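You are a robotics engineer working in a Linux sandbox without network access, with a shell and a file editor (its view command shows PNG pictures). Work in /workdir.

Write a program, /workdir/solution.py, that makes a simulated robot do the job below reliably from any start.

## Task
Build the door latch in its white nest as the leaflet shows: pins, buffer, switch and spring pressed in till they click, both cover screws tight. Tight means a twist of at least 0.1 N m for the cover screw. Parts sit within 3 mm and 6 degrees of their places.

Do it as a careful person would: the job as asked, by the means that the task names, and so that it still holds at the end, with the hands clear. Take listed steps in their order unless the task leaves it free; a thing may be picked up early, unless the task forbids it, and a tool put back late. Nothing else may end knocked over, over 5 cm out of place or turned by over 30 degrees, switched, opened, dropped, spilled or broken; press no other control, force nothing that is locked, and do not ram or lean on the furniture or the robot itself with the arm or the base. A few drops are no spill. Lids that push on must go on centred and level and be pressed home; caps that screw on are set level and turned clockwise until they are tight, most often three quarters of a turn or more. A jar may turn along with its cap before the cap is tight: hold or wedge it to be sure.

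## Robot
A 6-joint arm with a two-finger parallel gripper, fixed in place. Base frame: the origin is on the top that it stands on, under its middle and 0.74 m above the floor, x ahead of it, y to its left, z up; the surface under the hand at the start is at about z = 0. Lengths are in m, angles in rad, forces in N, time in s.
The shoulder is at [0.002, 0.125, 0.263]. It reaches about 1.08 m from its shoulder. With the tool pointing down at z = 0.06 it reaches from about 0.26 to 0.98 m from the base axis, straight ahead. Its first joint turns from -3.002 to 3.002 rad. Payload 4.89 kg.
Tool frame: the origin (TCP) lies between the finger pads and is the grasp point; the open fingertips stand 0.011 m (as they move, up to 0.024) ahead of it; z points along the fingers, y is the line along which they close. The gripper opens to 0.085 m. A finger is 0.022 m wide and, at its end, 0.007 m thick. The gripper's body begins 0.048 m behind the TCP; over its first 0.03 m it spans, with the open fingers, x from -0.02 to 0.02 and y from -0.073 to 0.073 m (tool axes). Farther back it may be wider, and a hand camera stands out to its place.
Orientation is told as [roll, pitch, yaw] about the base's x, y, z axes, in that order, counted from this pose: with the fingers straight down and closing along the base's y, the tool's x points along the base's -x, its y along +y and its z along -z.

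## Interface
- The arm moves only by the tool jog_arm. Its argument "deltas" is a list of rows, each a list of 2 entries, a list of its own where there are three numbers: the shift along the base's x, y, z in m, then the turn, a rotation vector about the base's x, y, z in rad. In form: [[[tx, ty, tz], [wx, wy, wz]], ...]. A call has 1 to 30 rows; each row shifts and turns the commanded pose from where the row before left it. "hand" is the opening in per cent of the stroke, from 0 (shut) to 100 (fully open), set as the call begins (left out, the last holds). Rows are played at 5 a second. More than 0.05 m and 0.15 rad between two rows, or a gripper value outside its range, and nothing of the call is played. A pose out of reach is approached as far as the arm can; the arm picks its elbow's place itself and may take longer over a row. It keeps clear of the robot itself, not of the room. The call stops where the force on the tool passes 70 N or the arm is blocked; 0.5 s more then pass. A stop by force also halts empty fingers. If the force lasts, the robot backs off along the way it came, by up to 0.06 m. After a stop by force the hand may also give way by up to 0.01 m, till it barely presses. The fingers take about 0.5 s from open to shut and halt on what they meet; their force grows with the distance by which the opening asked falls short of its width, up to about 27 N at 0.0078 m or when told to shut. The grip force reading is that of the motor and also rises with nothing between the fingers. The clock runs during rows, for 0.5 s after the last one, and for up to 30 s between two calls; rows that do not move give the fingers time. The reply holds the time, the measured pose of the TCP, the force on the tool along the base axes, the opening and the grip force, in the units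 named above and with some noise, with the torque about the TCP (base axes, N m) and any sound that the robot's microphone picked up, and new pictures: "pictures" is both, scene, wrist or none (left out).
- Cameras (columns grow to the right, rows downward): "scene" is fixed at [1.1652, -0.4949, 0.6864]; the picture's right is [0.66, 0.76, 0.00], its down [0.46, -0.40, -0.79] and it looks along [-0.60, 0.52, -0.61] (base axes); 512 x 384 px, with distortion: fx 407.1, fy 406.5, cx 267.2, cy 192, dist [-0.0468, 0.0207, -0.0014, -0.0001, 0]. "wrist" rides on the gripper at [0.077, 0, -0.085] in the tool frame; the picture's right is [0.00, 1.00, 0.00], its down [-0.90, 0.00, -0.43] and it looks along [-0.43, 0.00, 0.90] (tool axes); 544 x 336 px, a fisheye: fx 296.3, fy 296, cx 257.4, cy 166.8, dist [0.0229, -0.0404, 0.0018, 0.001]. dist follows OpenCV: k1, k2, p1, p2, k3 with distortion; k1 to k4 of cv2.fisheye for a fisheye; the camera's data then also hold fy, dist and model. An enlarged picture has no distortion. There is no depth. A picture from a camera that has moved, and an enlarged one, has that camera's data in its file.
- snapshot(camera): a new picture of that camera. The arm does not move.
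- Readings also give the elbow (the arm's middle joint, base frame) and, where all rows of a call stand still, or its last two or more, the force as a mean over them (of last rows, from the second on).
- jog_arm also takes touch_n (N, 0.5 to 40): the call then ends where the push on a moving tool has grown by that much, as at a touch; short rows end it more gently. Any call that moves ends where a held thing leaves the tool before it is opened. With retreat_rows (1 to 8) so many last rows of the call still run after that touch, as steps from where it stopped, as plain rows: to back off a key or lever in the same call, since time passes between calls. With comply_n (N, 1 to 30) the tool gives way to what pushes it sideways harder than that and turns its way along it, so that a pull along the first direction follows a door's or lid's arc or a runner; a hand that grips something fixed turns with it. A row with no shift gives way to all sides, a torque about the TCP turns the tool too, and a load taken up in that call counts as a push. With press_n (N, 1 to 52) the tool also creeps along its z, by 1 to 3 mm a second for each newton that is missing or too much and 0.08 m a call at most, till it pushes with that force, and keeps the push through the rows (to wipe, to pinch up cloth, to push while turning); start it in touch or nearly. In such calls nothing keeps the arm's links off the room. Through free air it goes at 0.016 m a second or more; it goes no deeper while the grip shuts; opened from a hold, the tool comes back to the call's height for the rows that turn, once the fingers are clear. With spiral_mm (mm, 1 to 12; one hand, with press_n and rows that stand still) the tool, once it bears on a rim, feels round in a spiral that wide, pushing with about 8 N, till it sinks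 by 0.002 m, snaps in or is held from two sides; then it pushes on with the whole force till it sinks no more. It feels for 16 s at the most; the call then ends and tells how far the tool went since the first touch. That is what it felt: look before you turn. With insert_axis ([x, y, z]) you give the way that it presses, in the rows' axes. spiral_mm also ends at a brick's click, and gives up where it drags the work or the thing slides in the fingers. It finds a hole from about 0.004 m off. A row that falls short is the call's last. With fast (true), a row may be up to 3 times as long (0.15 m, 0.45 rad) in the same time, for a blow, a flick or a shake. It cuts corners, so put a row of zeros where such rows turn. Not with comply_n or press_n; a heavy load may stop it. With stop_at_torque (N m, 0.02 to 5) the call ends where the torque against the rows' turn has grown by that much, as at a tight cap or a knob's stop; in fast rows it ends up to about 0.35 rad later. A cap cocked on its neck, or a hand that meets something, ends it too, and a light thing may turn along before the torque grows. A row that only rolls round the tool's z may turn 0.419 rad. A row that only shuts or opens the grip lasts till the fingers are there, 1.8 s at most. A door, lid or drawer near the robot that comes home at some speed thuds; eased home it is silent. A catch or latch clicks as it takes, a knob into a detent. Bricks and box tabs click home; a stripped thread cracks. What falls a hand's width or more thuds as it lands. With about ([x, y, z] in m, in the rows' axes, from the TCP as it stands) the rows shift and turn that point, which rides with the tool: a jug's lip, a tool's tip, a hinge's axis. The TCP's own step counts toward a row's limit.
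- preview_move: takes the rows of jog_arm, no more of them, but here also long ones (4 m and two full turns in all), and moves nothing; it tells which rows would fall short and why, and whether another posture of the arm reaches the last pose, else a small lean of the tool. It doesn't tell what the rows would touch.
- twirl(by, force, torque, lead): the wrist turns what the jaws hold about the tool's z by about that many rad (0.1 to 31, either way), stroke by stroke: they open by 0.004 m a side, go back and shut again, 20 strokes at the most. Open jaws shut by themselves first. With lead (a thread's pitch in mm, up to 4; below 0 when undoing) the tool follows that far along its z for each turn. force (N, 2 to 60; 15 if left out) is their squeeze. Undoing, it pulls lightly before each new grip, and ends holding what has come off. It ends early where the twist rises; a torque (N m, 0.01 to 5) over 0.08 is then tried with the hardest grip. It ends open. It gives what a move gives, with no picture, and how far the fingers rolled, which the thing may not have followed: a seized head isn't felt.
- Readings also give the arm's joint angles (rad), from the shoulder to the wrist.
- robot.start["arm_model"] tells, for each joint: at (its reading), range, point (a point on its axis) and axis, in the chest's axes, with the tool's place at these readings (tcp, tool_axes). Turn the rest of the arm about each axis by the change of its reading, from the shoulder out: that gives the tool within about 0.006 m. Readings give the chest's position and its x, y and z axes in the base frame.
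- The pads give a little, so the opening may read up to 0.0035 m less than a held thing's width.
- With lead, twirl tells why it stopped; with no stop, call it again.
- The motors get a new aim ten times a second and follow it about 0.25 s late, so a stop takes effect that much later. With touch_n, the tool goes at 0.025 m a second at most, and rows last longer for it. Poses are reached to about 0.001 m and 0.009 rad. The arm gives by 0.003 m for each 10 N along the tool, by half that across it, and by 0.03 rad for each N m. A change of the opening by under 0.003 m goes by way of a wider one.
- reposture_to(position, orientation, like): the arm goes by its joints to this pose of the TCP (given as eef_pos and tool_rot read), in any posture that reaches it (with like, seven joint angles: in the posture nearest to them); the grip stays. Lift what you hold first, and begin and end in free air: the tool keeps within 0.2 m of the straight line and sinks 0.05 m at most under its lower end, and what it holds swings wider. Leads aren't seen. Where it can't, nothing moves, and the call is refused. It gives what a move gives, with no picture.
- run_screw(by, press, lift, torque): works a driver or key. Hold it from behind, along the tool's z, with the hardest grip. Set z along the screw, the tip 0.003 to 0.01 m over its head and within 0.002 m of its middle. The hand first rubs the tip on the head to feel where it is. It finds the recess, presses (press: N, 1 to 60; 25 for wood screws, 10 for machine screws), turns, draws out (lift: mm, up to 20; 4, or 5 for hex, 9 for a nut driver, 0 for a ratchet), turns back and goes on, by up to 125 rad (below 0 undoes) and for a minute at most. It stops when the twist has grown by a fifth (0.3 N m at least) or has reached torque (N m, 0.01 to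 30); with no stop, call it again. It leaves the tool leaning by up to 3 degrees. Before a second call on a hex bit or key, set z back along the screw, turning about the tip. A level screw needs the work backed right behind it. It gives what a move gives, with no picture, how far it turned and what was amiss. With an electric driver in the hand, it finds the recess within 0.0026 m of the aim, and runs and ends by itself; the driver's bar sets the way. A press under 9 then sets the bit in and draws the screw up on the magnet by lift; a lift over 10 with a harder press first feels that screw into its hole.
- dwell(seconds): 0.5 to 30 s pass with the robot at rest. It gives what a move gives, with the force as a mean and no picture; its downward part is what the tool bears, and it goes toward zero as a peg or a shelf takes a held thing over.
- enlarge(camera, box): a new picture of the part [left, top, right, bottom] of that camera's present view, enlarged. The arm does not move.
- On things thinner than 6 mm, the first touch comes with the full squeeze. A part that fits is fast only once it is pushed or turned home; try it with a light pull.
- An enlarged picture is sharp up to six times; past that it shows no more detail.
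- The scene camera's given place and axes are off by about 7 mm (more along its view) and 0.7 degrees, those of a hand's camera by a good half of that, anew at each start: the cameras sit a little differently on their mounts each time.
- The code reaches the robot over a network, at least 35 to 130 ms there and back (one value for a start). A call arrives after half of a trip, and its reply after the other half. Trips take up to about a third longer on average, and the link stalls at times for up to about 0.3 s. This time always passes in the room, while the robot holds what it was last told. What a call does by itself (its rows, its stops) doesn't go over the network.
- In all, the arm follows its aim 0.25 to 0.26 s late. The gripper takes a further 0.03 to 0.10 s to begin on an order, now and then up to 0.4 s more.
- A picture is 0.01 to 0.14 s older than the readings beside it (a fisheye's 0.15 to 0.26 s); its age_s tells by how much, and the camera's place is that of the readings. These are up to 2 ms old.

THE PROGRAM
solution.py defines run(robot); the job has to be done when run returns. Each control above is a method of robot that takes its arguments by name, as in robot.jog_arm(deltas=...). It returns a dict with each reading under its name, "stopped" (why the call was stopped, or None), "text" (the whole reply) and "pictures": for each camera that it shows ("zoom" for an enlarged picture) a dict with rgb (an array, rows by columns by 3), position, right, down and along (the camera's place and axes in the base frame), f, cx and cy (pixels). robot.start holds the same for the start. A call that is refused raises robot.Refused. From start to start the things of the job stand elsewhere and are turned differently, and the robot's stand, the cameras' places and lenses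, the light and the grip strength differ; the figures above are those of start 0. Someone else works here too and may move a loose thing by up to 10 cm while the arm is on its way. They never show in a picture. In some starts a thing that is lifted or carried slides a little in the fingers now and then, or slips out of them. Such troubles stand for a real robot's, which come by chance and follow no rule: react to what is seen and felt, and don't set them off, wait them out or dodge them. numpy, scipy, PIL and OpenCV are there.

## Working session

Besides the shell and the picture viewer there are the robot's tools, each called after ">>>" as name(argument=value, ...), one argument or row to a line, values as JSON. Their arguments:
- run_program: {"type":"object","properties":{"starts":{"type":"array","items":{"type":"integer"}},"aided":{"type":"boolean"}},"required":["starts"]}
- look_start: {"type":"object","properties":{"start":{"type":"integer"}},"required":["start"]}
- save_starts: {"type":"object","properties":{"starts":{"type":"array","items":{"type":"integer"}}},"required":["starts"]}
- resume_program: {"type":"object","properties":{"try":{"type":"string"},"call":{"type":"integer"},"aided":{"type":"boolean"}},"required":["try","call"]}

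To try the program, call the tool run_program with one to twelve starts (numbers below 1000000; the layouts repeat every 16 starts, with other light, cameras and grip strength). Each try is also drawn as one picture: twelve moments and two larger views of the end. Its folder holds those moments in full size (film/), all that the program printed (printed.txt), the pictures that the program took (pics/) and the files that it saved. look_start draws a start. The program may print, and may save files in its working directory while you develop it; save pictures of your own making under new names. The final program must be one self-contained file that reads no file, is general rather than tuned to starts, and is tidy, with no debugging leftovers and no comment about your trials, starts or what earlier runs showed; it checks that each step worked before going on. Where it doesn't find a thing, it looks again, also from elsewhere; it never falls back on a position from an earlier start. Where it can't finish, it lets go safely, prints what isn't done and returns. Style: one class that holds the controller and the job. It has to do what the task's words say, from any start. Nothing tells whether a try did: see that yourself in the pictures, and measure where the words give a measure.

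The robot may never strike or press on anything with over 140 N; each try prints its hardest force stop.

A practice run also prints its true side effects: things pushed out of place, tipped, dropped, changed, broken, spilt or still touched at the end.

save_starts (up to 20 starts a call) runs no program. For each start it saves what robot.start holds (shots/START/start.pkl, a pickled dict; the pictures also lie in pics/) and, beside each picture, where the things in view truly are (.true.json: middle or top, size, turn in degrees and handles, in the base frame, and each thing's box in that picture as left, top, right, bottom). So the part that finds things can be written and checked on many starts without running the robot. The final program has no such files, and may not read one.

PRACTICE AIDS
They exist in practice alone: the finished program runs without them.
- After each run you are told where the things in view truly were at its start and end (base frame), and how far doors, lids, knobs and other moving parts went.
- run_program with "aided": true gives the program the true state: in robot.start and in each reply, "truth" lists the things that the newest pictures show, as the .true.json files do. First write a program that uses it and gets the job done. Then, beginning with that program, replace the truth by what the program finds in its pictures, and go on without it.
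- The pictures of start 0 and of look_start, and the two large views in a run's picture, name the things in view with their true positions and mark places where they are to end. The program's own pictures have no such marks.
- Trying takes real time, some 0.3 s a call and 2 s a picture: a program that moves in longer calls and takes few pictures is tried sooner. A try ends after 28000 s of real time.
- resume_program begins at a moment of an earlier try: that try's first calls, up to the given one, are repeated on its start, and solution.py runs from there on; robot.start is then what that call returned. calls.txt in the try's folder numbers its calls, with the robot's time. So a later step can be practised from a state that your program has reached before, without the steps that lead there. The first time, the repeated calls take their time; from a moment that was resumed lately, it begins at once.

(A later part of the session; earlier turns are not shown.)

```bash
cd /workdir && sed -n 1,330p src/ctrl.py
```

```text
from parts import *

STILL = [[0, 0, 0], [0, 0, 0]]
ON_TABLE = (3, 3, 0.05, 1e-4, 1e-4, 0.1)
MARGINS = {"leaflet": 9, "driver": 8, "stand": 5, "tray": 1.5, "nest": 0.8}


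class Unfinished(Exception):
    """A step that could not be done."""


class LatchBuilder:
    """Drives the arm and builds the latch."""

    def __init__(self, robot):
        self.robot = robot
        self.shapes = kit_shapes()
        self.rests = {kind: resting_poses(self.shapes[kind]) for kind in GRIPS}
        self.note(robot.start)
        self.measure_arm(robot.start)
        self.hand_picture = make_view(robot.start["pictures"]["wrist"])
        self.given_mount = inv(self.tool) @ self.hand_picture.cam
        self.mount = self.given_mount.copy()
        self.opening = STROKE
        self.grey = None
        self.fixed = {"stand": self.thing("stand", np.eye(4))}
        self.loose, self.built, self.held = [], [], None

    def thing(self, kind, where, agreement=1.0):
        return Bag(kind=kind, shape=self.shapes[kind], where=where, agreement=agreement, sure=False)

    # ----- readings and kinematics -----

    def note(self, reply):
        """Takes the readings of a reply over."""
        self.reply = reply
        self.tool = pose(np.array(reply["eef_pos"]) * 1000)
        self.tool[:3, :3] = Rotation.from_euler("xyz", reply["tool_rot"]).as_matrix() @ FINGERS_DOWN[:3, :3]
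        self.force = np.array(reply["ft_force"], float)
        self.width = reply["width"] * 1000
        return reply

    def measure_arm(self, start):
        """The lengths of the arm's links, from its model."""
        model = start["arm_model"]
        points = np.array(model["point"]) * 1000 + np.array(start["chest position"]) * 1000
        tcp = (np.array(model["tcp"]) + start["chest position"]) * 1000
        side, out, down = np.array(model["axis"][1]), -np.array(model["axis"][5]), np.array(model["axis"][6])

        def across(v):
            return np.linalg.norm(v - (v @ side) * side)

        self.arm = Bag(foot=points[0], offset=(points[6] - points[0]) @ side, upper=across(points[3] - points[1]),
                       fore=across(points[4] - points[3]), wrist=(points[6] - points[4]) @ out,
                       hand=(tcp - points[4]) @ down)

    def posture(self, tool):
        """The arm, elbow up, with its tool at this pose; None where it does not reach."""
        arm = self.arm
        wrist = tool[:3, 3] - arm.hand * tool[:3, 2]
        radius = np.linalg.norm((wrist - arm.foot)[:2])
        if radius < arm.offset + 20:
            return None
        swing = heading(wrist - arm.foot) - np.arcsin(arm.offset / radius)
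        out, side = np.array([np.cos(swing), np.sin(swing), 0]), np.array([-np.sin(swing), np.cos(swing), 0])
        link = unit(np.cross(tool[:3, 2], side))
        knuckle = wrist - arm.wrist * link
        r, h = (knuckle - arm.foot) @ out, knuckle[2] - arm.foot[2]
        span = np.hypot(r, h)
        if not (r > 0 and 125 < span < arm.upper + arm.fore - 8):
            return None
        rise = np.arctan2(h, r) + np.arccos((arm.upper ** 2 + span ** 2 - arm.fore ** 2) / (2 * arm.upper * span))
        elbow = arm.foot + arm.upper * (np.cos(rise) * out + np.sin(rise) * UP)
        roll = np.arctan2(np.cross(-link, tool[:3, 0]) @ tool[:3, 2], -link @ tool[:3, 0])
        shift = arm.offset * side
        links = ((wrist, knuckle), (knuckle, knuckle - shift), (knuckle - shift, elbow), (elbow + shift, arm.foot + shift))
        return Bag(roll=roll, span=span, links=links, skew=abs(tool[:3, 2] @ side))

    # ----- keeping clear -----

    def obstacles(self, without=None, near=None):
        """Points (x, y, z, margin) on all known things: all of them, and those of the tall things."""
        clouds = []
        for thing in [*self.fixed.values(), *self.built, *self.loose]:
            if thing is not without:
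                cloud = apply(thing.where, thing.shape.cloud)
                clouds.append(np.column_stack([cloud, np.full(len(cloud), MARGINS.get(thing.kind, 0.0))]))
        points = np.vstack(clouds)
        away = np.zeros(len(points)) if near is None else np.linalg.norm(points[:, :2] - near[:2], axis=1)
        rough = points[(points[:, 2] > 60) | (np.arange(len(points)) % 7 == 0)]
        return Bag(fine=points[away < 60] if near is not None else rough, rough=rough[rough[:, 2] > 8],
                   tall=points[(points[:, 2] > 60) & (points[:, 3] > MARGINS["stand"])])

    def clearance(self, tool, boxes, obstacles, least=-99.0):
        """How far the hand and arm stay from the table and the obstacles; it stops looking below `least`."""
        arm = self.posture(tool)
        if arm is None or abs(arm.roll) > 2.95 or arm.skew > 0.9:
            return -99.0
        up = tool[2, :3]
        gap = min(tool[2, 3] + np.minimum(up * low, up * high)[[0, 2]].sum() - abs(up[1]) * high[1] + 1 - 2 * margin
                  for low, high, margin in boxes)
        for points, group in ((obstacles.fine, boxes[:1]), (obstacles.rough, boxes[1:])):
            if gap < least:
                return gap
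            local = points.copy()
            local[:, :3] = (points[:, :3] - tool[:3, 3]) @ tool[:3, :3]
            local[:, 1] = np.abs(local[:, 1])
            local = local[(local[:, 1] < 100) & (np.abs(local[:, 0]) < 130)]
            gap = min([gap] + [box_gap(local, low, high) - margin for low, high, margin in group])
        if gap < least:
            return gap
        return min([gap] + [min(line_gap(obstacles.tall, a, b), a[2], b[2]) - 58 for a, b in arm.links])

    def hazard(self, tool, boxes, obstacles):
        """What speaks against a pose of the tool; infinite where it is out of reach or touches something."""
        gap = self.clearance(tool, boxes, obstacles, 0.4)
        if gap < 0.4:
            return np.inf
        arm = self.posture(tool)
        return (4 * np.exp(-gap / 1.2) + 3 * angle_between(tool[:3, 2], -UP) + 0.1 * abs(arm.roll)
                + 2 * max(abs(arm.roll) - 2.5, 0) + max(arm.span - 785, 200 - arm.span, 0) / 20)

    # ----- moving -----

    def jog(self, goals, settle=0, **options):
        """Plays a list of tool poses, each within one row's limits of the one before; False if it was stopped."""
        rows, last = [], self.tool
        for goal in goals:
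            rows.append([((goal[:3, 3] - last[:3, 3]) / 1000).tolist(), rotvec(goal @ inv(last)).tolist()])
            last = goal
        rows += [STILL] * settle
        for first in range(0, len(rows), 30):
            self.note(self.robot.jog_arm(deltas=rows[first:first + 30], hand=self.opening / STROKE * 100, **options))
            if self.reply["stopped"] or "out of reach" in self.reply["text"]:
                return False
        return True

    @staticmethod
    def line(start, goal, step=48.0):
        """Poses along the straight way from start to goal."""
        shift, turn = goal[:3, 3] - start[:3, 3], rotvec(goal @ inv(start))
        count = int(np.ceil(max(np.linalg.norm(shift) / step, np.linalg.norm(turn) / 0.145, 1)))
        return [shifted(turned(start, turn * k / count, start[:3, 3]), shift * k / count) for k in range(1, count + 1)]

    def arc(self, start, goal):
        """Poses from start to goal that swing round the robot's foot and keep the wrist within its range."""
        foot = self.arm.foot * (1, 1, 0)
        ends = []
        for tool in (start, goal):
            state = self.posture(tool)
            roll = state.roll if state else self.reply["joint angles"][-1]
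            azimuth = heading(tool[:3, 3] - foot)
            local = flat(0, 0, 0, -azimuth) @ shifted(tool, -foot) @ flat(0, 0, 0, -roll)
            ends.append((azimuth, roll, local))
        (a0, r0, l0), (a1, r1, l1) = ends
        shift, turn = l1[:3, 3] - l0[:3, 3], rotvec(l1 @ inv(l0))
        for count in itertools.count(max(1, int(abs(r1 - r0 - a1 + a0) / 0.2))):
            goals = [shifted(flat(0, 0, 0, a0 + (a1 - a0) * s) @ shifted(turned(l0, turn * s, l0[:3, 3]), shift * s)
                             @ flat(0, 0, 0, r0 + (r1 - r0) * s), foot) for s in np.linspace(0, 1, count + 1)]
            if all(len(self.line(a, b)) == 1 for a, b in zip(goals, goals[1:])):
                return goals[1:]

    def raised(self, tool, height):
        """The pose lifted to at least this height, and drawn into the arm's reach."""
        tool = shifted(tool, (0, 0, max(height - tool[2, 3], 0)))
        outward = (tool[:3, 3] - self.arm.foot) * (1, 1, 0)
        step = unit(outward) * (10 if np.linalg.norm(outward) < 450 else -10)
        for _ in range(25):
            if self.posture(tool):
                break
            tool = shifted(tool, step)
        return tool

    def boxes(self):
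        """The boxes round the hand as it is, and round what it holds."""
        if not self.held:
            return hand_boxes(min(self.opening, self.width), max(self.opening, self.width))
        corners = apply(self.held.where, self.held.shape.hull)
        corners[:, 1] = np.abs(corners[:, 1])
        return hand_boxes(self.width, self.width) + [(corners.min(0) * (1, 0, 1), corners.max(0), 0)]

    def route(self, goal):
        """The lowest way to a pose that keeps clear of everything; None if there is none."""
        obstacles, boxes = self.obstacles(), self.boxes()
        wanted = min(14, *(self.clearance(end, boxes, obstacles) - 1 for end in (self.tool, goal)))
        for height in (0, 100, 150, 220, 290, 360):
            first, last = self.raised(self.tool, height), self.raised(goal, height)
            path = self.line(self.tool, first) + [first] + self.arc(first, last) + [last] + self.line(last, goal)
            if all(self.clearance(between, boxes, obstacles, wanted) >= wanted
                   for a, b in zip([self.tool] + path, path) for between in self.line(a, b, 20)):
                return path
        return None

    def travel(self, goal):
        """Goes to a pose through free air; False if it does not get there."""
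        path = self.route(goal)
        return bool(path) and self.jog(path, settle=2)

    def move(self, goal, step=25.0):
        """Goes straight to a pose and corrects what is left over."""
        for _ in range(3):
            if not self.jog(self.line(self.tool, goal, step), settle=2):
                return False
            if (np.linalg.norm(goal[:3, 3] - self.tool[:3, 3]) < 0.25
                    and np.linalg.norm(rotvec(goal @ inv(self.tool))) < 0.004):
                break
        return True

    def set_opening(self, opening):
        self.opening = float(np.clip(opening, 0, STROKE))
        self.jog([], settle=3)

    # ----- looking -----

    def look(self, points, margin=8.0):
        """An enlarged picture of the hand camera that holds these points."""
        self.hand_picture.cam = self.tool @ self.mount
        uv = project(self.hand_picture, np.array(points))
        pad = margin * pixels_per_mm(self.hand_picture, np.mean(points, 0))
        h, w = self.hand_picture.rgb.shape[:2]
        half = np.clip(np.ptp(uv, axis=0).max() / 2 + pad, 40, h / 2 - 1)
        centre = np.clip((uv.min(0) + uv.max(0)) / 2, half, (w - 1 - half, h - 1 - half))
        box = np.round(np.r_[centre - half, centre + half]).astype(int).tolist()
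        view = make_view(self.robot.enlarge(camera="wrist", box=box)["pictures"]["zoom"])
        view.tool = view.cam @ inv(self.given_mount)
        view.tool[:3, 3] = self.tool[:3, 3]
        view.cam = view.tool @ self.mount
        opening = self.held.width if self.held else self.width
        view.screens = [(self.shapes["finger"], view.tool @ flat(0, 0, tip_reach(opening), side) @ flat(0, opening / 2))
                        for side in (0, np.pi)]
        return view

    def aim(self, target, distance, azimuth, tilt, rise=0.1, aside=0.0):
        """The tool's pose from which the camera sees a point `tilt` off the vertical, `rise` above its middle."""
        along = self.mount[:3, 2]
        squint = np.arctan2(-along[0], along[2]) - rise
        tool = flat(0, 0, 0, azimuth) @ pose(turn=(0, squint - tilt, 0)) @ FINGERS_DOWN
        ray = np.array([np.cos(azimuth) * np.sin(tilt), np.sin(azimuth) * np.sin(tilt), -np.cos(tilt)])
        return shifted(tool, np.asarray(target) - distance * ray - apply(tool, self.mount[:3, 3]) + aside * tool[:3, 1])

    def go_to_see(self, target, distance, tilts=(0.35, 0.1, 0.6, 0.85), azimuth=None, avoid=(), **aiming):
        """Brings the camera to where it has a free view of a point, from another side than the views to avoid."""
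        obstacles, boxes = self.obstacles(), self.boxes()
        outward = heading(target - self.arm.foot)
        options = []
        for rank, tilt in enumerate(tilts):
            for side in outward + np.radians(np.arange(-180, 180, 20)):
                tool = self.aim(target, distance, side, tilt, **aiming)
                eye = apply(tool, self.mount[:3, 3])
                if self.clearance(tool, boxes, obstacles, 15) < 15:
                    continue
                arm = self.posture(tool)
                cost = rank + max(arm.span - 770, 260 - arm.span, 0) / 30 + 0.3 * abs(arm.roll)
                cost += 0 if azimuth is None else 2 * abs(wrap(side - azimuth))
                cost += 5 * sum(max(0.55 - angle_between(eye - target, view.cam[:3, 3] - target), 0) * 4 for view in avoid)
                cost += 10 * (line_gap(obstacles.rough, eye, target + 45 * unit(eye - target)) < 10)
                options.append((cost, tool))
        return any(self.travel(tool) for _, tool in sorted(options, key=lambda option: option[0])[:6])

    # ----- finding the fixed things -----

    def maps(self, views, hue):
        return [(view, likeness(tones(view, table_colour([view]) if view.tool is None else self.grey), hue))
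                for view in views]

    def find_nest(self):
        """Finds the nest in the scene camera's picture, and then from above."""
        scene = make_view(self.robot.start["pictures"]["scene"])
        for _ in range(3):
            rough = locate(self.maps([scene], None), patch(70, 47, NEST_TOP), rim(98, 75, NEST_TOP), self.arm.foot,
                           1100, 8, np.radians(np.arange(0, 180, 7.5)))[1][:3, 3]
            self.jog(self.line(self.tool, self.raised(self.tool, 340)))
            if self.go_to_see(rough, 440, (0.05, 0.25, 0.45), rise=0.2):
                view = self.look([rough], 130)
                found = [fit(self.shapes["nest"], where, [view], (3, 3, 8, 1e-4, 1e-4, 0.1), (4, 3, 2, 1.5, 1))
                         for _, where in match(self.shapes["nest"], spun(np.eye(4), 120), [view], rough, 70, 1.5)[:6]]
                best = max(found, key=lambda item: item.agreement)
                if best.agreement > 0.5:
                    self.fixed["nest"] = self.thing("nest", shifted(best.where, (0, 0, -best.where[2, 3])))
                    return scene, view
            scene = make_view(self.robot.snapshot(camera="scene")["pictures"]["scene"])
        raise Unfinished("the nest was not found")

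    def overview(self, spots):
        """Pictures from high above of these places in the nest's frame."""
        views = []
        for spot in spots:
            centre = apply(self.fixed["nest"].where, (*spot, 0))
            if self.go_to_see(centre, 450, (0.05, 0.2, 0.35, 0.5), rise=0.2):
                views.append(self.look([centre], 160))
        return views

    def find_furniture(self, views):
        """Finds the leaflet, the tray and the screwdriver in its block, all of which the arm must spare."""
        nest, close = self.fixed["nest"].where, [view for view in views if view.tool is not None]

        def sheet(half, foot):
            return np.array([(x, z * 135 / 265 - 96.5, z) for z in range(40, 250, 40) for x in (-half, half)]
                            + [(x, foot * 135 / 265 - 96.5, max(foot, 0)) for x in np.linspace(-half, half, 14)])

        found = {}
        score, where = locate(self.maps(views, None), sheet(203, 8), sheet(222, -24), nest[:3, 3], 600, 5,
                              np.radians(np.arange(0, 360, 2)))
        found["leaflet"] = score, [where @ LEAFLET_UP]
        score, where = locate(self.maps(close, HUES["tray"]), patch(78, 38, TRAY_TOP), rim(92, 52, TRAY_TOP),
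                              nest[:3, 3], 500, 4, np.radians(np.arange(0, 180, 5)))
        found["tray"] = score, [where, where @ flat(0, 0, 0, np.pi)]
        score, where = locate(self.maps(views, HUES["driver"]), np.vstack([patch(15, 15, z) for z in (130, 170, 210)]),
                              rim(34, 34, 170), nest[:3, 3], 600, 5, [0])
        where = locate(self.maps(close, HUES["block"]), rim(46, 29, 69), rim(62, 44, 70), where[:3, 3], 25, 2.5,
                       np.radians(np.arange(0, 180, 4)))[1]
        found["driver"] = score, [where]
        for kind, (score, poses) in found.items():
            if score > 0.2:
                fits = [fit(self.shapes[kind], where, close, (9, 9, 1e-3, 1e-5, 1e-5, 0.06), (12, 8, 6, 4, 3, 2, 1.5))
                        for where in poses]
                self.fixed[kind] = self.thing(kind, max(fits, key=lambda item: item.agreement).where)

    def calibrate(self, views):
        """Looks at the nest from several sides and works out its pose and how the camera really sits."""
        nest = self.fixed["nest"]
        centre = apply(nest.where, (0, 0, NEST_TOP))
        outward, close = heading(centre - self.arm.foot), []
        for azimuth, aside, tilt in ((-1.5, 0, 0.35), (0, 95, 0.3), (0, -95, 0.3), (1.5, 0, 0.55)):
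            if self.go_to_see(centre, 230, (tilt, 0.15), outward + azimuth, aside=aside):
                close.append(self.look(apply(nest.where, rim(78, 55, NEST_TOP)), 6))
        best, dice = None, np.random.default_rng(0)
        for attempt in range(24):
            guess = self.given_mount @ pose(dice.normal(0, 5, 3) * (attempt > 1))
            found = fit_with_camera(nest.shape, nest.where @ flat(0, 0, 0, np.pi * attempt), views + close, guess,
```

```bash
cd /workdir && sed -n 330,610p src/ctrl.py; cat src/dev.py src/x_a.py; cat tmp/dv.py; cat build.py
```

```text
            found = fit_with_camera(nest.shape, nest.where @ flat(0, 0, 0, np.pi * attempt), views + close, guess,
                                    self.given_mount, (30, 30, 0.2, 1e-5, 1e-5, 0.3))
            best = max(best or found, found, key=lambda item: item.agreement)
            if attempt > 2 and attempt % 2 and best.agreement > 0.8:
                break
        if len(close) < 3 or best.agreement < 0.6:
            raise Unfinished("the nest was not seen well enough")
        nest.where, self.mount = best.where, best.mount
        for view in views + close:
            self.remount(view)

    def remount(self, view):
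        view.cam = view.tool @ self.mount

    # ----- finding the parts -----

    def mask(self, view, things):
        """Takes the pixels of these things, and of the fingers, out of a picture's free part."""
        taken = [silhouette(view, shape, where, 3) for shape, where in view.screens]
        for thing in things:
            if thing.kind in ("nest", "tray") or thing.kind == "frame" and any(thing is t for t in self.built):
                taken.append(drawn_edges(view, thing.shape, thing.where, 3.5))
            else:
                taken.append(silhouette(view, thing.shape, thing.where, 3 + MARGINS.get(thing.kind, 0)))
        view.free = 1 - np.any(taken, 0).astype(np.float32)

    def floors(self, centre):
        """The heights of the surfaces that a thing near this point may lie on."""
        points = np.array([centre + (x, y, 0) for x in (-5, 5) for y in (-5, 5)])
        levels = np.zeros(len(points))
        for thing in [*self.fixed.values(), *self.built]:
            if thing.kind not in ("leaflet", "stand"):
                levels = np.maximum(levels, thing.where[2, 3] + top_of(thing.shape, apply(inv(thing.where), points)))
        return sorted(set(levels.round(1)))

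    def colour_share(self, kind, views, where):
        """How well the colour at a pose suits a kind of part."""
        shares = []
        for view in views:
            tone = view.tone[silhouette(view, self.shapes[kind], where, 0)][None]
            if tone.size:
                if kind in HUES:
                    shares.append(min(3 * likeness(tone, HUES[kind]).mean(), 1))
                else:
                    grey = np.interp(np.linalg.norm(tone[..., 1:], axis=2), (0.12, 0.22), (1, 0))
                    shade = {"buffer": (1, 0), "claw": (1, 0.7), "pin": (0.6, 1), "screw": (0.6, 1)}.get(kind, (1, 1))
                    shares.append((grey * np.interp(tone[..., 0], (-0.7, -0.4), shade)).mean())
        return np.mean(shares) if shares else 0.0

    def best_fit(self, kind, poses, views, slack=ON_TABLE):
        """The best of the fits that begin at these poses, as a thing."""
        others = [(thing.shape, thing.where) for thing in self.fixed.values() if thing.kind in ("nest", "tray")]
        fits = [fit(self.shapes[kind], where, views, slack, (2, 1.5, 1, 0.7, 0.5), others=others) for where in poses]
        for item in fits:
            item.evidence += 5 * (item.where[2, 2] > 0.95)
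        best = max(fits, key=lambda item: item.evidence)
        thing = self.thing(kind, best.where, best.agreement * min(1, 0.3 + self.colour_share(kind, views, best.where)))
        thing.evidence = best.evidence
        thing.sure = thing.agreement > 0.55 and max(pixels_per_mm(view, best.where[:3, 3]) for view in views) > 2.8
        return thing

    def recognise(self, kind, views, centre):
        """The likeliest pose of a small part near a point."""
        shape, poses = self.shapes[kind], []
        step = float(np.clip(1.6 / pixels_per_mm(views[0], centre), 0.4, 0.8))
        for floor in self.floors(centre):
            for rank, rest in enumerate(self.rests[kind]):
                count = 1 if shape.round and abs(rest[2, 2]) > 0.99 else 24
                found = match(shape, spun(shifted(rest, (0, 0, floor)), count), views, centre, shape.radius * 0.8, step)
                poses += [(score * (1 if rank else 1.2), where) for score, where in found[:2]]
        poses = [where for _, where in sorted(poses, key=lambda item: -item[0])[:6]]
        poses += [where for where in self.sockets(kind) if np.linalg.norm(where[:2, 3] - centre[:2]) < 10]
        return self.best_fit(kind, poses, views)

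    def sockets(self, kind):
        """The poses in which a round part can stand in a hole of the tray."""
        if "tray" not in self.fixed or kind not in SHANKS:
            return []
        radius, length = SHANKS[kind]
        holes = [(x, y, TRAY_TOP) for x, y, bore in TRAY_HOLES if bore > radius]
        holes += [(*p, BUSH_TOP) for p in BUSHES if kind == "screw"]
        return [self.fixed["tray"].where @ flat(x, y, top - length) for x, y, top in holes]

    def covering(self, views, point, margin):
        """The views that show a point, and all within `margin` mm of it."""
        return [view for view in views
                if in_picture(view, project(view, point), margin * pixels_per_mm(view, point))
                and sample(view.open, project(view, point)[None, None])[0, 0] > 0.5]

    def update(self, views, large):
        """Brings the list of loose parts up to date with these pictures; `large` are the large kinds to look for."""
        for view in views:
            view.tone = tones(view, self.grey)
            self.mask(view, [thing for thing in self.fixed.values() if thing.kind not in ("nest", "tray")])
            view.open = view.free
        spots, kept = [], []
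        for thing in self.loose:
            middle = apply(thing.where, thing.shape.middle)
            seeing = self.covering(views, middle, 0.6 * thing.shape.radius)
            if not seeing:
                kept.append(thing)
            elif thing.kind in SMALL:
                spots.append((0.059, middle))
            else:
                kept += [t for t in [self.best_fit(thing.kind, [thing.where], seeing)] if t.agreement > 0.5]
        self.loose = kept
        for kind in large:
            if not any(thing.kind == kind for thing in self.loose):
                self.spot_large(kind, views)
        for view in views:
            self.mask(view, [*self.fixed.values(), *self.built, *self.loose])
            spots += [(strength, on_plane(view, pixel, 12)) for strength, pixel in busy_spots(view)]
        spots += [(0.05, where[:3, 3]) for where in self.sockets("screw")]
        self.spot_small(sorted(spots, key=lambda spot: -spot[0]), views)

    def spot_large(self, kind, views):
        """Looks for a large part all over the pictures."""
        shape, found = self.shapes[kind], []
        for view in views:
            self.mask(view, [*self.fixed.values(), *self.built, *self.loose])
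            centre = on_plane(view, np.array(view.rgb.shape[1::-1]) / 2, 0)
            span = 0.6 * len(view.rgb) / pixels_per_mm(view, centre)
            found += match(shape, spun(np.eye(4), int(shape.radius * 1.4)), [view], centre, span, 1.8, FACES[kind])[:1]
        fits = [self.best_fit(kind, [where], seeing) for _, where in sorted(found, key=lambda item: -item[0])[:4]
                for seeing in [self.covering(views, apply(where, shape.middle), 0)] if seeing]
        self.loose += sorted((thing for thing in fits if thing.agreement > 0.45), key=lambda thing: -thing.agreement)[:1]

    def spot_small(self, spots, views):
        """Tries the small kinds of part at each of these (strength, place); a strong spot is kept in any case."""
        tried = []
        for strength, centre in spots:
            seeing = self.covering(views, centre, 5)
            if not seeing or len(tried) > 30 or any(np.linalg.norm((centre - other)[:2]) < 5 for other in tried):
                continue
            if any(line_gap(np.c_[apply(thing.where, thing.shape.cloud), np.zeros(len(thing.shape.cloud))],
                            centre * (1, 1, 0), centre + 30 * UP) < 4 for thing in self.loose):
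                continue
            tried.append(centre)
            kinds = [kind for kind in SMALL if self.colour_share(kind, seeing, flat(*centre[:2])) > 0.3]
            found = [thing for thing in (self.recognise(kind, seeing, centre) for kind in kinds)
                     if thing.agreement > (0.3 if strength > 0.06 else 0.6)]
            if found:
                thing = max(found, key=lambda item: item.evidence + 30 * (item.kind in HUES))
                if all(self.apart(thing, other) for other in self.loose + self.built):
                    self.loose.append(thing)

    @staticmethod
    def apart(thing, other):
        """Whether two things take up different room."""
        points = (thing.shape.cloud + thing.shape.centre) / 2
        return inside(other.shape, apply(inv(other.where) @ thing.where, points)).mean() < 0.1

    def survey(self):
        """Finds the nest, the furniture and the parts."""
        scene, top = self.find_nest()
        views = [top] + self.overview([(x * side, 125 * side - 15) for side in (1, -1) for x in (-330, -110, 110, 330)])
        self.grey = table_colour(views)
        self.find_furniture(views + [scene])
        self.calibrate([top])
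        for view in views:
            self.remount(view)
        self.find_furniture(views + [scene])
        self.update(views, FACES)

    def search(self, kind, near, effort):
        """Looks for a part that is not where it was: first round that place, then over ever more of the table."""
        if effort == 0 and near is not None:
            x, y = apply(inv(self.fixed["nest"].where), near)[:2]
            spots = [(x, y)]
        else:
            xs, ys = ((-330, -110, 110, 330), (110, -140)) if effort < 2 else ((-440, -220, 0, 220, 440), (190, -30, -250))
            spots = [(x * (-1) ** row, y) for row, y in enumerate(ys) for x in xs]
        self.update(self.overview(spots), [kind] if kind in FACES else [])

    def find(self, kind, near=None):
        """A loose part of this kind, seen from close by."""
        effort = 0
        for _ in range(14):
            options = [thing for thing in self.loose if thing.kind == kind
                       or {kind, thing.kind} == {"pin", "screw"} and not thing.sure]
            if not options:
                if effort == 3:
                    break
                self.search(kind, near, effort)
                effort += 1
                continue
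            guess = max(options, key=lambda thing: thing.agreement + thing.sure + 0.3 * (thing.kind == kind))
            centre, radius, views = apply(guess.where, guess.shape.middle), guess.shape.radius, []
            for _ in range(2 if kind in SMALL else 1):
                if self.go_to_see(centre, 175 + radius, avoid=views):
                    views.append(self.look([centre], radius + 20))
            self.loose = [thing for thing in self.loose if views or thing is not guess]
            self.update(views, [kind] if kind in FACES else [])
            here = [thing for thing in self.loose if np.linalg.norm(apply(thing.where, thing.shape.middle) - centre) < 15]
            for thing in here:
                if thing.kind == kind and thing.sure:
                    return thing
            self.loose = [thing for thing in self.loose if thing.sure or not any(thing is other for other in here)]
            near = centre if guess.kind == kind and guess.agreement > 0.55 else near
        raise Unfinished(f"no {kind} was found")

    # ----- handling parts -----

    def plan(self, part, targets):
        """The best hold with which the part can be picked up and set down at one of the target poses."""
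        spins = spun(np.eye(4), 24 if part.shape.round else 1)
        own = np.column_stack([part.shape.cloud, np.zeros(len(part.shape.cloud))])
        best = Bag(cost=np.inf)
        rooms = {}

        def hazard(tool, boxes):
            key = tuple((apply(tool, (0, 0, 15))[:2] / 25).round())
            if key not in rooms:
                rooms[key] = self.obstacles(part, np.array(key) * 25)
            return self.hazard(tool, boxes, rooms[key])

        for hold in holds(part.kind):
            if hold.cost > best.cost - 1:
                break
            local = np.column_stack([apply(inv(hold.tool), own[:, :3]), own[:, 3]])
            local[:, 1] = np.abs(local[:, 1])
            if any(box_gap(local, low, high) < 0.6 for low, high, _ in hand_boxes(hold.width + 2, hold.width + 6)):
                continue
            picks = [(hazard(tool, hand_boxes(hold.width, hold.width + spare)) + (spare < 9) * 0.6, spare, tool)
                     for tool in (part.where @ spin @ hold.tool for spin in spins) if tool[2, 2] < -0.3
                     for spare in (9, 5)]
            cost, spare, pick = min(picks, key=lambda item: item[0], default=(np.inf, 0, None))
            if hold.cost + cost < best.cost:
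                boxes = hand_boxes(hold.width, hold.width + 4.5)
                more, target = min(((hazard(target @ hold.tool, boxes), target) for target in targets),
                                   key=lambda item: item[0])
                if hold.cost + cost + more < best.cost:
                    best = Bag(cost=hold.cost + cost + more, hold=hold, pick=pick, opening=hold.width + spare, target=target)
        return best if best.cost < np.inf else None

    def pick(self, part, plan):
        """Takes a last look at the part, grips it and lifts it; True if it is in the hand."""
        self.opening = plan.opening
        if not self.travel(self.raised(shifted(plan.pick, 42 * UP), 0)):
            return False
        seen = self.best_fit(part.kind, [part.where], [self.look(apply(part.where, part.shape.hull))], (1, 1, *ON_TABLE[2:]))
        if seen.agreement < 0.45:
            return False
        grasp = seen.where @ inv(part.where) @ plan.pick
        if part.shape.round and abs(part.where[2, 2]) > 0.99:
            grasp[:3, :3] = plan.pick[:3, :3]
            grasp[:3, 3] = plan.pick[:3, 3] + seen.where[:3, 3] - part.where[:3, 3]
        if not (self.move(shifted(grasp, 26 * UP)) and self.jog(self.line(self.tool, grasp, 5), 2, touch_n=4)
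                and self.move(grasp)):
            self.move(shifted(self.tool, 40 * UP))
            return False
        self.set_opening(0)
        if abs(self.width + 1.5 - plan.hold.width) > 3.5:
            self.set_opening(plan.opening + 4)
            self.move(shifted(self.tool, 40 * UP))
            return False
        self.loose = [thing for thing in self.loose if thing is not part]
        self.held = Bag(kind=part.kind, shape=part.shape, where=inv(plan.hold.tool), width=plan.hold.width,
                        reading=self.width)
        self.jog(self.line(self.tool, self.raised(shifted(self.tool, 36 * UP), 0), 12), settle=2)
        return self.still_held()

    def still_held(self):
        if self.held and self.width < self.held.reading - 1.5:
            self.held = None
        return self.held is not None

    def look_at_hold(self, also=()):
        """Finds how the part sits in the fingers; gives the picture and how well the part agrees with it."""
        held = self.held
        view = self.look([*apply(self.tool @ held.where, held.shape.hull), *also], 6)
        found = fit(held.shape, view.tool @ held.where, [view], (1, 0.7, 0.15, 0.015, 0.04, 0.015),
                    (1.5, 1, 0.7, 0.5, 0.5), view.tool)
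        held.where = inv(view.tool) @ found.where
        return view, found.agreement

    def release(self):
        """Lets go and draws the hand up."""
        self.set_opening(self.held.width + 4.5)
        self.held = None
        self.move(self.raised(shifted(self.tool, 40 * UP), 0))
import pickle,time,traceback
class Spy:
    def __init__(s,robot):
        s.r=robot; s.start=robot.start; s.Refused=robot.Refused; s.n=0; s.f=open('trace.txt','w'); s.truth=robot.start.get('truth'); s.clock=0
    def say(s,*a):
        s.f.write(f'[{s.n} {s.clock:.0f}s] '+' '.join(str(x) for x in a)+'\n'); s.f.flush()
    def __getattr__(s,name):
        def call(**k):
            r=getattr(s.r,name)(**k); s.n+=1; s.clock=r.get('clock',s.clock)
            if r.get('truth'): s.truth=r['truth']
            skip=('clock','eef_pos','tool_rot','ft_force','torque','width','grasp_force','joint angles','elbow','chest')
            extra=[l for l in r['text'].split('\n') if l and not l.startswith(skip)] if name not in('enlarge','snapshot') else []
            if extra or r.get('stopped'): s.say('   ',name,{a:b for a,b in k.items() if a!='deltas'},'|',r.get('stopped'),'|',' / '.join(extra)[:400],'F',r.get('ft_force'),'T',r.get('torque'),'w',r.get('width'))
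            return r
        return call
def fmt(m):
    return f'{np.round(m[:3,3],2).tolist()} {np.degrees(rotvec(m)).round(1).tolist()}'
class Dev(LatchBuilder):
    def __init__(s,robot):
        s.spy=Spy(robot); s.say=s.spy.say; s.views=[]; s.t0=time.time(); s.tag=''
        LatchBuilder.__init__(s,s.spy)
    def look(s,*a,**k):
        v=LatchBuilder.look(s,*a,**k)
        s.views.append(dict(n=s.spy.n,tag=s.tag,jpg=cv2.imencode('.png',v.rgb)[1],cam=v.cam,tool=v.tool,f=v.f,c=v.c,width=s.held.width if s.held else s.width,truth=s.spy.truth,held=s.held and (s.held.kind,s.held.where.copy())))
        return v
    def state(s):
        return dict(mount=s.mount,given=s.given_mount,arm=s.arm,grey=s.grey,fixed={k:t.where for k,t in s.fixed.items()},loose=[(t.kind,t.where,t.agreement,t.sure) for t in s.loose],built=[(t.kind,t.where) for t in s.built],opening=s.opening,held=s.held and {k:v for k,v in vars(s.held).items() if k!='shape'},n=s.spy.n)
    def mark(s,name):
        s.marks=getattr(s,'marks',{}); s.marks[s.spy.n]=s.state(); s.say('MARK',name,f'real {time.time()-s.t0:.0f}')
    def save(s):
        pickle.dump(dict(views=s.views,marks=getattr(s,'marks',{}),state=s.state(),start=s.robot.start),open('log.pkl','wb'))
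    def world(s):
        return ' '.join(f"{t.kind}:{t.agreement:.2f}{'!' if t.sure else ''}"+(f"(t{np.degrees(angle_between(t.where[:3,2],UP)):.0f})" if t.where[2,2]<0.99 else '') for t in s.loose)
ENGAGE={'frame':11.8,'pin':3.7,'buffer':3.7,'switch':3.7,'spring':3.7,'claw':23.4,'pawl':23.4,'lever':13.4,'cover':6.4,'screw':12}
def run(robot):
    b=Dev(robot); say=b.say
    try:
        b.survey(); say('nest',fmt(b.fixed['nest'].where),'mount',fmt(inv(b.given_mount)@b.mount),b.world()); b.mark('survey')
        latch=b.fixed['nest'].where@flat(0,0,NEST_TOP)
        for kind,at in STEPS[:10]:
            b.tag=kind; part=b.find(kind); say('found',kind,fmt(part.where),b.world())
            seat=latch@flat(*at); t=time.time()
            plan=b.plan(part,[seat@s for s in spun(np.eye(4),24 if part.shape.round else 1)])
            say('plan',plan and (round(plan.cost,1),fmt(plan.hold.tool),plan.opening),round(time.time()-t,1))
            if not b.pick(part,plan): say('pick failed',b.width); break
            w=b.held.where; v,a=b.look_at_hold(); say('hold',b.width,b.reply['grasp_force'],b.force,fmt(b.held.where@inv(w)),fmt(inv(w)@b.held.where),round(a,2))
            goal=lambda h: shifted(plan.target,h*UP)@inv(b.held.where)
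            ok=b.travel(goal(ENGAGE[kind]+25)); b.move(goal(ENGAGE[kind]+5)); 
            w=b.held.where; v,a=b.look_at_hold([seat[:3,3]]); say('hover',ok,b.width,fmt(inv(w)@b.held.where),round(a,2))
            if kind!='frame':
                f=fit(b.shapes['frame'],latch,[v],(0.7,0.7,0.01,1e-4,1e-4,0.002),(1.5,1,0.7,0.5),others=[(part.shape,v.tool@b.held.where)]+[(t.shape,t.where) for t in b.built[1:]]); say('frame off',fmt(inv(latch)@f.where),round(f.agreement,2))
            b.move(goal(ENGAGE[kind]+1.5)); b.mark('above '+kind)
            depth=lambda: fmt(inv(plan.target)@b.tool@b.held.where)
            f0=b.force.copy(); say('before',depth(),f0)
            b.jog(b.line(b.tool,goal(-3),2),2,touch_n=5); say('touch',depth(),b.force-f0)
            if kind in SMALL:
                for n in range(8):
                    b.jog([shifted(b.tool,-1.5*UP)],2); say('press',depth(),(b.force-f0).round(1),b.width)
                    if 'click' in b.reply['text'] or (b.force-f0)[2]>38: break
                b.jog([shifted(b.tool,(b.force-f0)[2]*0.25*UP)],2); say('eased',depth(),(b.force-f0).round(1))
            b.release(); b.built.append(b.thing(kind,plan.target))
            v=b.look(apply(plan.target,part.shape.hull),10); f=fit(part.shape,plan.target,[v],(1,1,0.05,1e-3,1e-3,0.1),others=[(t.shape,t.where) for t in b.built[:-1]]); say('placed',fmt(inv(plan.target)@f.where),round(f.agreement,2)); b.mark(kind)
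    except Exception:
        say(traceback.format_exc())
    b.save()
import sys, pickle, json
sys.path.insert(0,'/workdir/src'); sys.path.insert(0,'/workdir/tmp')
from parts import *
from tile import tile
np.set_printoptions(precision=2,suppress=True,linewidth=200)
def fat(v):
    v.img=cv2.GaussianBlur(np.sqrt(v.rgb.astype(np.float32)+8)*16,(0,0),0.9); v.free=np.ones(v.rgb.shape[:2],np.float32); return v
def overlay(v,items,scale=1,im=None,r=10):
    if im is None: im=cv2.resize(v.rgb,None,fx=scale,fy=scale,interpolation=cv2.INTER_CUBIC).copy()
    for shape,where in items:
        pts,tan,o=visible_edges(shape,where,v.cam[:3,3])
        for q,oo in zip(project(v,apply(where,pts)),o):
            q=((q+0.5)*scale-0.5)
            if abs(q).max()<5000: cv2.circle(im,(int(q[0]*16),int(q[1]*16)),r,(255,0,255) if oo else (255,255,0),-1,cv2.LINE_AA,4)
    return im
def ortho(v,where,z,x0,x1,y0,y1,k=8,grid=5):
    xs,ys=np.meshgrid(np.arange(x0,x1,1/k),np.arange(y1,y0,-1/k))
    uv=project(v,apply(where,np.dstack([xs,ys,np.full_like(xs,z)]))).astype(np.float32)
    im=cv2.remap(v.rgb,uv[...,0],uv[...,1],cv2.INTER_CUBIC).copy()
    if grid:
        g=im.copy()
        for x in range(int(np.ceil(x0/grid))*grid,int(x1),grid):
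            cv2.line(g,(int((x-x0)*k),0),(int((x-x0)*k),im.shape[0]),(0,255,255) if x%(2*grid)==0 else (0,160,160),1)
        for y in range(int(np.ceil(y0/grid))*grid,int(y1),grid):
            cv2.line(g,(0,int((y1-y)*k)),(im.shape[1],int((y1-y)*k)),(0,255,255) if y%(2*grid)==0 else (0,160,160),1)
        im=cv2.addWeighted(im,0.7,g,0.3,0)
        G=2*grid
        for x in range(int(np.ceil(x0/G))*G,int(x1),G): cv2.putText(im,str(x),(int((x-x0)*k)+2,12),0,0.4,(255,255,0))
        for y in range(int(np.ceil(y0/G))*G,int(y1),G): cv2.putText(im,str(y),(2,int((y1-y)*k)-2),0,0.4,(255,255,0))
    return im
def truth(s):
    T={}
    for t in json.load(open(f'/workdir/shots/{s}/pics/000_scene.true.json'))['things']:
        n=t['name']; n=n+'2' if n in T else n
        T[n]=t
    return T
def log(s,run='008'):
    return pickle.load(open(f'/workdir/runs/{run}_start{s}/log.pkl','rb'))
def survey(s):
    L=log(s); N,M=pickle.load(open('/workdir/tmp/cal1.pkl','rb'))[s]
    V=[fat(v) for v in L['survey']+[L['first']]]
    for v in V: v.cam=v.tool@M
    return L,N,M,V
def mosaic(V,N,z,x0,x1,y0,y1,k):
    xs,ys=np.meshgrid(np.arange(x0,x1,1/k),np.arange(y1,y0,-1/k)); G=apply(N,np.dstack([xs,ys,np.full_like(xs,z)]))
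    best=np.full(xs.shape,1e9); out=np.zeros(xs.shape+(3,),np.uint8)
    for v in V:
        uv=project(v,G); d=np.abs(uv-272).max(2); m=(d<best)&in_picture(v,uv); best[m]=d[m]; out[m]=sample(v.rgb,uv)[m]
    return out
import sys,re
out=[]
for f in sys.argv[1:]:
    s=open(f).read()
    s=re.sub(r'^from (geom|vision|parts|ctrl|dev) import \*\n','',s,flags=re.M)
    out.append(s.strip('\n'))
open('solution.py','w').write('\n\n\n'.join(out)+'\n')
```

View /workdir/start0/pics/000_scene.png

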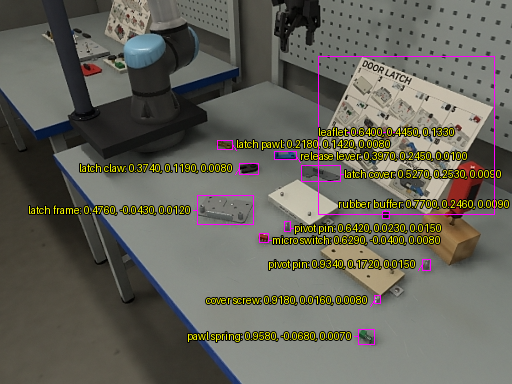

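>>> run_program(
  starts=[0,3,4,6],
  aided=true,
)

```text
start 0: the program ran to its end; ended at 239 s after 83 calls; force stops 0; side effects: none; picture: runs/009_start0/film.png
truly, at the start (base frame, m): latch frame middle [0.476, -0.043, 0.012], turned -146.0 degrees; latch claw middle [0.374, 0.119, 0.008], turned -114.0 degrees; latch pawl middle [0.218, 0.142, 0.008], turned -61.0 degrees; release lever middle [0.397, 0.245, 0.01], turned -101.0 degrees; latch cover middle [0.527, 0.253, 0.009], turned 18.0 degrees; pivot pin middle [0.934, 0.172, 0.015], turned 6.0 degrees; pivot pin middle [0.642, 0.023, 0.015], turned -117.0 degrees; rubber buffer middle [0.77, 0.246, 0.009], turned 79.0 degrees; micro switch middle [0.629, -0.04, 0.008], turned -151.0 degrees; pawl spring middle [0.958, -0.068, 0.007], turned -164.0 degrees; cover screw middle [0.918, 0.016, 0.008], turned 108.0 degrees; leaflet middle [0.64, 0.445, 0.133], turned -5.0 degrees
truly, at the end (base frame, m): latch frame middle [0.476, -0.043, 0.012], turned -146.0 degrees; latch claw middle [0.374, 0.119, 0.008], turned -114.0 degrees; latch pawl middle [0.218, 0.142, 0.008], turned -61.0 degrees; release lever middle [0.397, 0.245, 0.01], turned -101.0 degrees; latch cover middle [0.527, 0.253, 0.009], turned 18.0 degrees; pivot pin middle [0.934, 0.172, 0.015], turned 6.0 degrees; pivot pin middle [0.642, 0.023, 0.015], turned -117.0 degrees; rubber buffer middle [0.77, 0.246, 0.009], turned 79.0 degrees; micro switch middle [0.629, -0.04, 0.008], turned -151.0 degrees; pawl spring middle [0.958, -0.068, 0.007], turned -164.0 degrees; cover screw middle [0.918, 0.016, 0.008], turned 108.0 degrees; cover screw middle [0.718, 0.24, 0.008], turned 115.0 degrees
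truly, parts that move: way bar (green end pushed in: it drives in; red: o slides from -5 (shut) to 5 (open) mm: 5 at the start, 5 to 5 on the way, 5 at the end; electric cross screwdriver shaft turns from 0 (shut) to 360 (open) degrees: -0 at the start, -0 to -0 on the way, -0 at the end

start 3: the program ran to its end; ended at 261 s after 92 calls; force stops 0; side effects: none; picture: runs/009_start3/film.png
truly, at the start (base frame, m): latch frame middle [0.364, 0.047, 0.012], turned -175.0 degrees; latch claw middle [0.413, 0.166, 0.008], turned -23.0 degrees; latch pawl middle [0.15, 0.338, 0.008], turned -10.0 degrees; release lever middle [0.238, 0.303, 0.01], turned 52.0 degrees; latch cover middle [0.359, 0.342, 0.009], turned 27.0 degrees; pivot pin middle [0.552, 0.155, 0.015], turned 24.0 degrees; pivot pin middle [0.486, 0.451, 0.015], turned 134.0 degrees; rubber buffer middle [0.583, 0.399, 0.009], turned 121.0 degrees; micro switch middle [0.515, 0.376, 0.008], turned -60.0 degrees; pawl spring middle [0.741, 0.145, 0.007], turned -165.0 degrees; cover screw middle [0.788, 0.121, 0.008], turned 6.0 degrees; leaflet middle [0.56, 0.601, 0.133], turned 0.0 degrees
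truly, at the end (base frame, m): latch frame middle [0.364, 0.047, 0.012], turned -175.0 degrees; latch claw middle [0.413, 0.166, 0.008], turned -23.0 degrees; latch pawl middle [0.15, 0.338, 0.008], turned -10.0 degrees; release lever middle [0.238, 0.303, 0.01], turned 52.0 degrees; latch cover middle [0.359, 0.342, 0.009], turned 27.0 degrees; pivot pin middle [0.552, 0.155, 0.015], turned 24.0 degrees; pivot pin middle [0.486, 0.451, 0.015], turned 134.0 degrees; rubber buffer middle [0.583, 0.399, 0.009], turned 121.0 degrees; micro switch middle [0.515, 0.376, 0.008], turned -60.0 degrees; pawl spring middle [0.741, 0.145, 0.007], turned -165.0 degrees; cover screw middle [0.788, 0.121, 0.008], turned 6.0 degrees; cover screw middle [0.581, 0.354, 0.008], turned -15.0 degrees
truly, parts that move: way bar (green end pushed in: it drives in; red: o slides from -5 (shut) to 5 (open) mm: 5 at the start, 5 to 5 on the way, 5 at the end

start 4: the program ran to its end; ended at 252 s after 89 calls; force stops 0; side effects: none; picture: runs/009_start4/film.png
truly, at the start (base frame, m): latch frame middle [0.518, -0.095, 0.012], turned -51.0 degrees; latch claw middle [0.242, -0.088, 0.008], turned 0.0 degrees; latch pawl middle [0.453, 0.031, 0.008], turned 77.0 degrees; release lever middle [0.375, 0.151, 0.01], turned 168.0 degrees; latch cover middle [0.331, 0.041, 0.009], turned -77.0 degrees; pivot pin middle [0.616, -0.102, 0.015], turned 8.0 degrees; pivot pin middle [0.865, 0.121, 0.015], turned 40.0 degrees; rubber buffer middle [0.783, 0.094, 0.009], turned 110.0 degrees; micro switch middle [0.627, 0.198, 0.008], turned -44.0 degrees; pawl spring middle [0.721, -0.115, 0.007], turned 102.0 degrees; cover screw middle [0.742, 0.106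, 0.008], turned -111.0 degrees; cover screw middle [0.946, 0.055, 0.008], turned 73.0 degrees; leaflet middle [0.673, 0.376, 0.133], turned -14.0 degrees; electric cross screwdriver middle [0.957, 0.144, 0.159], turned 19.0 degrees
truly, at the end (base frame, m): latch frame middle [0.518, -0.095, 0.012], turned -51.0 degrees; latch claw middle [0.242, -0.088, 0.008], turned 0.0 degrees; latch pawl middle [0.453, 0.031, 0.008], turned 77.0 degrees; release lever middle [0.375, 0.151, 0.01], turned 168.0 degrees; latch cover middle [0.331, 0.041, 0.009], turned -77.0 degrees; pivot pin middle [0.616, -0.102, 0.015], turned 8.0 degrees; pivot pin middle [0.865, 0.121, 0.015], turned 40.0 degrees; rubber buffer middle [0.783, 0.094, 0.009], turned 110.0 degrees; micro switch middle [0.627, 0.198, 0.008], turned -44.0 degrees; pawl spring middle [0.721, -0.115, 0.007], turned 102.0 degrees; cover screw middle [0.742, 0.106, 0.008], turned -111.0 degrees; cover screw middle [0.946, 0.055, 0.008], turned 73.0 degrees
truly, parts that move: way bar (green end pushed in: it drives in; red: o slides from -5 (shut) to 5 (open) mm: 5 at the start, 5 to 5 on the way, 5 at the end; electric cross screwdriver shaft turns from 0 (shut) to 360 (open) degrees: -0 at the start, -0 to -0 on the way, -0 at the end

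start 6: the program ran to its end; ended at 264 s after 87 calls; force stops 0; side effects: none; picture: runs/009_start6/film.png
truly, at the start (base frame, m): latch frame middle [0.34, 0.16, 0.012], turned -4.0 degrees; latch claw middle [0.469, 0.081, 0.008], turned -41.0 degrees; latch pawl middle [0.158, 0.249, 0.008], turned -105.0 degrees; release lever middle [0.392, 0.276, 0.01], turned -109.0 degrees; latch cover middle [0.389, 0.425, 0.009], turned 109.0 degrees; pivot pin middle [0.884, 0.281, 0.015], turned 41.0 degrees; pivot pin middle [0.659, 0.194, 0.015], turned 132.0 degrees; rubber buffer middle [0.678, 0.101, 0.009], turned -107.0 degrees; micro switch middle [0.555, 0.374, 0.008], turned -136.0 degrees; pawl spring middle [0.951, 0.106, 0.007], turned 130.0 degrees; cover screw middle [0.525, 0.09, 0.008], turned 169.0 degrees; cover screw middle [0.764, 0.062, 0.008], turned -22.0 degrees
truly, at the end (base frame, m): latch frame middle [0.34, 0.16, 0.012], turned -4.0 degrees; latch claw middle [0.469, 0.081, 0.008], turned -41.0 degrees; latch pawl middle [0.158, 0.249, 0.008], turned -105.0 degrees; release lever middle [0.392, 0.276, 0.01], turned -109.0 degrees; latch cover middle [0.389, 0.425, 0.009], turned 109.0 degrees; pivot pin middle [0.884, 0.281, 0.015], turned 41.0 degrees; pivot pin middle [0.659, 0.194, 0.015], turned 132.0 degrees; rubber buffer middle [0.678, 0.101, 0.009], turned -107.0 degrees; micro switch middle [0.555, 0.374, 0.008], turned -136.0 degrees; pawl spring middle [0.951, 0.106, 0.007], turned 130.0 degrees; cover screw middle [0.525, 0.09, 0.008], turned 169.0 degrees; cover screw middle [0.764, 0.062, 0.008], turned -22.0 degrees
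truly, parts that move: way bar (green end pushed in: it drives in; red: o slides from -5 (shut) to 5 (open) mm: 5 at the start, 5 to 5 on the way, 5 at the end; electric cross screwdriver shaft turns from 0 (shut) to 360 (open) degrees: -0 at the start, -0 to -0 on the way, -0 at the end
```

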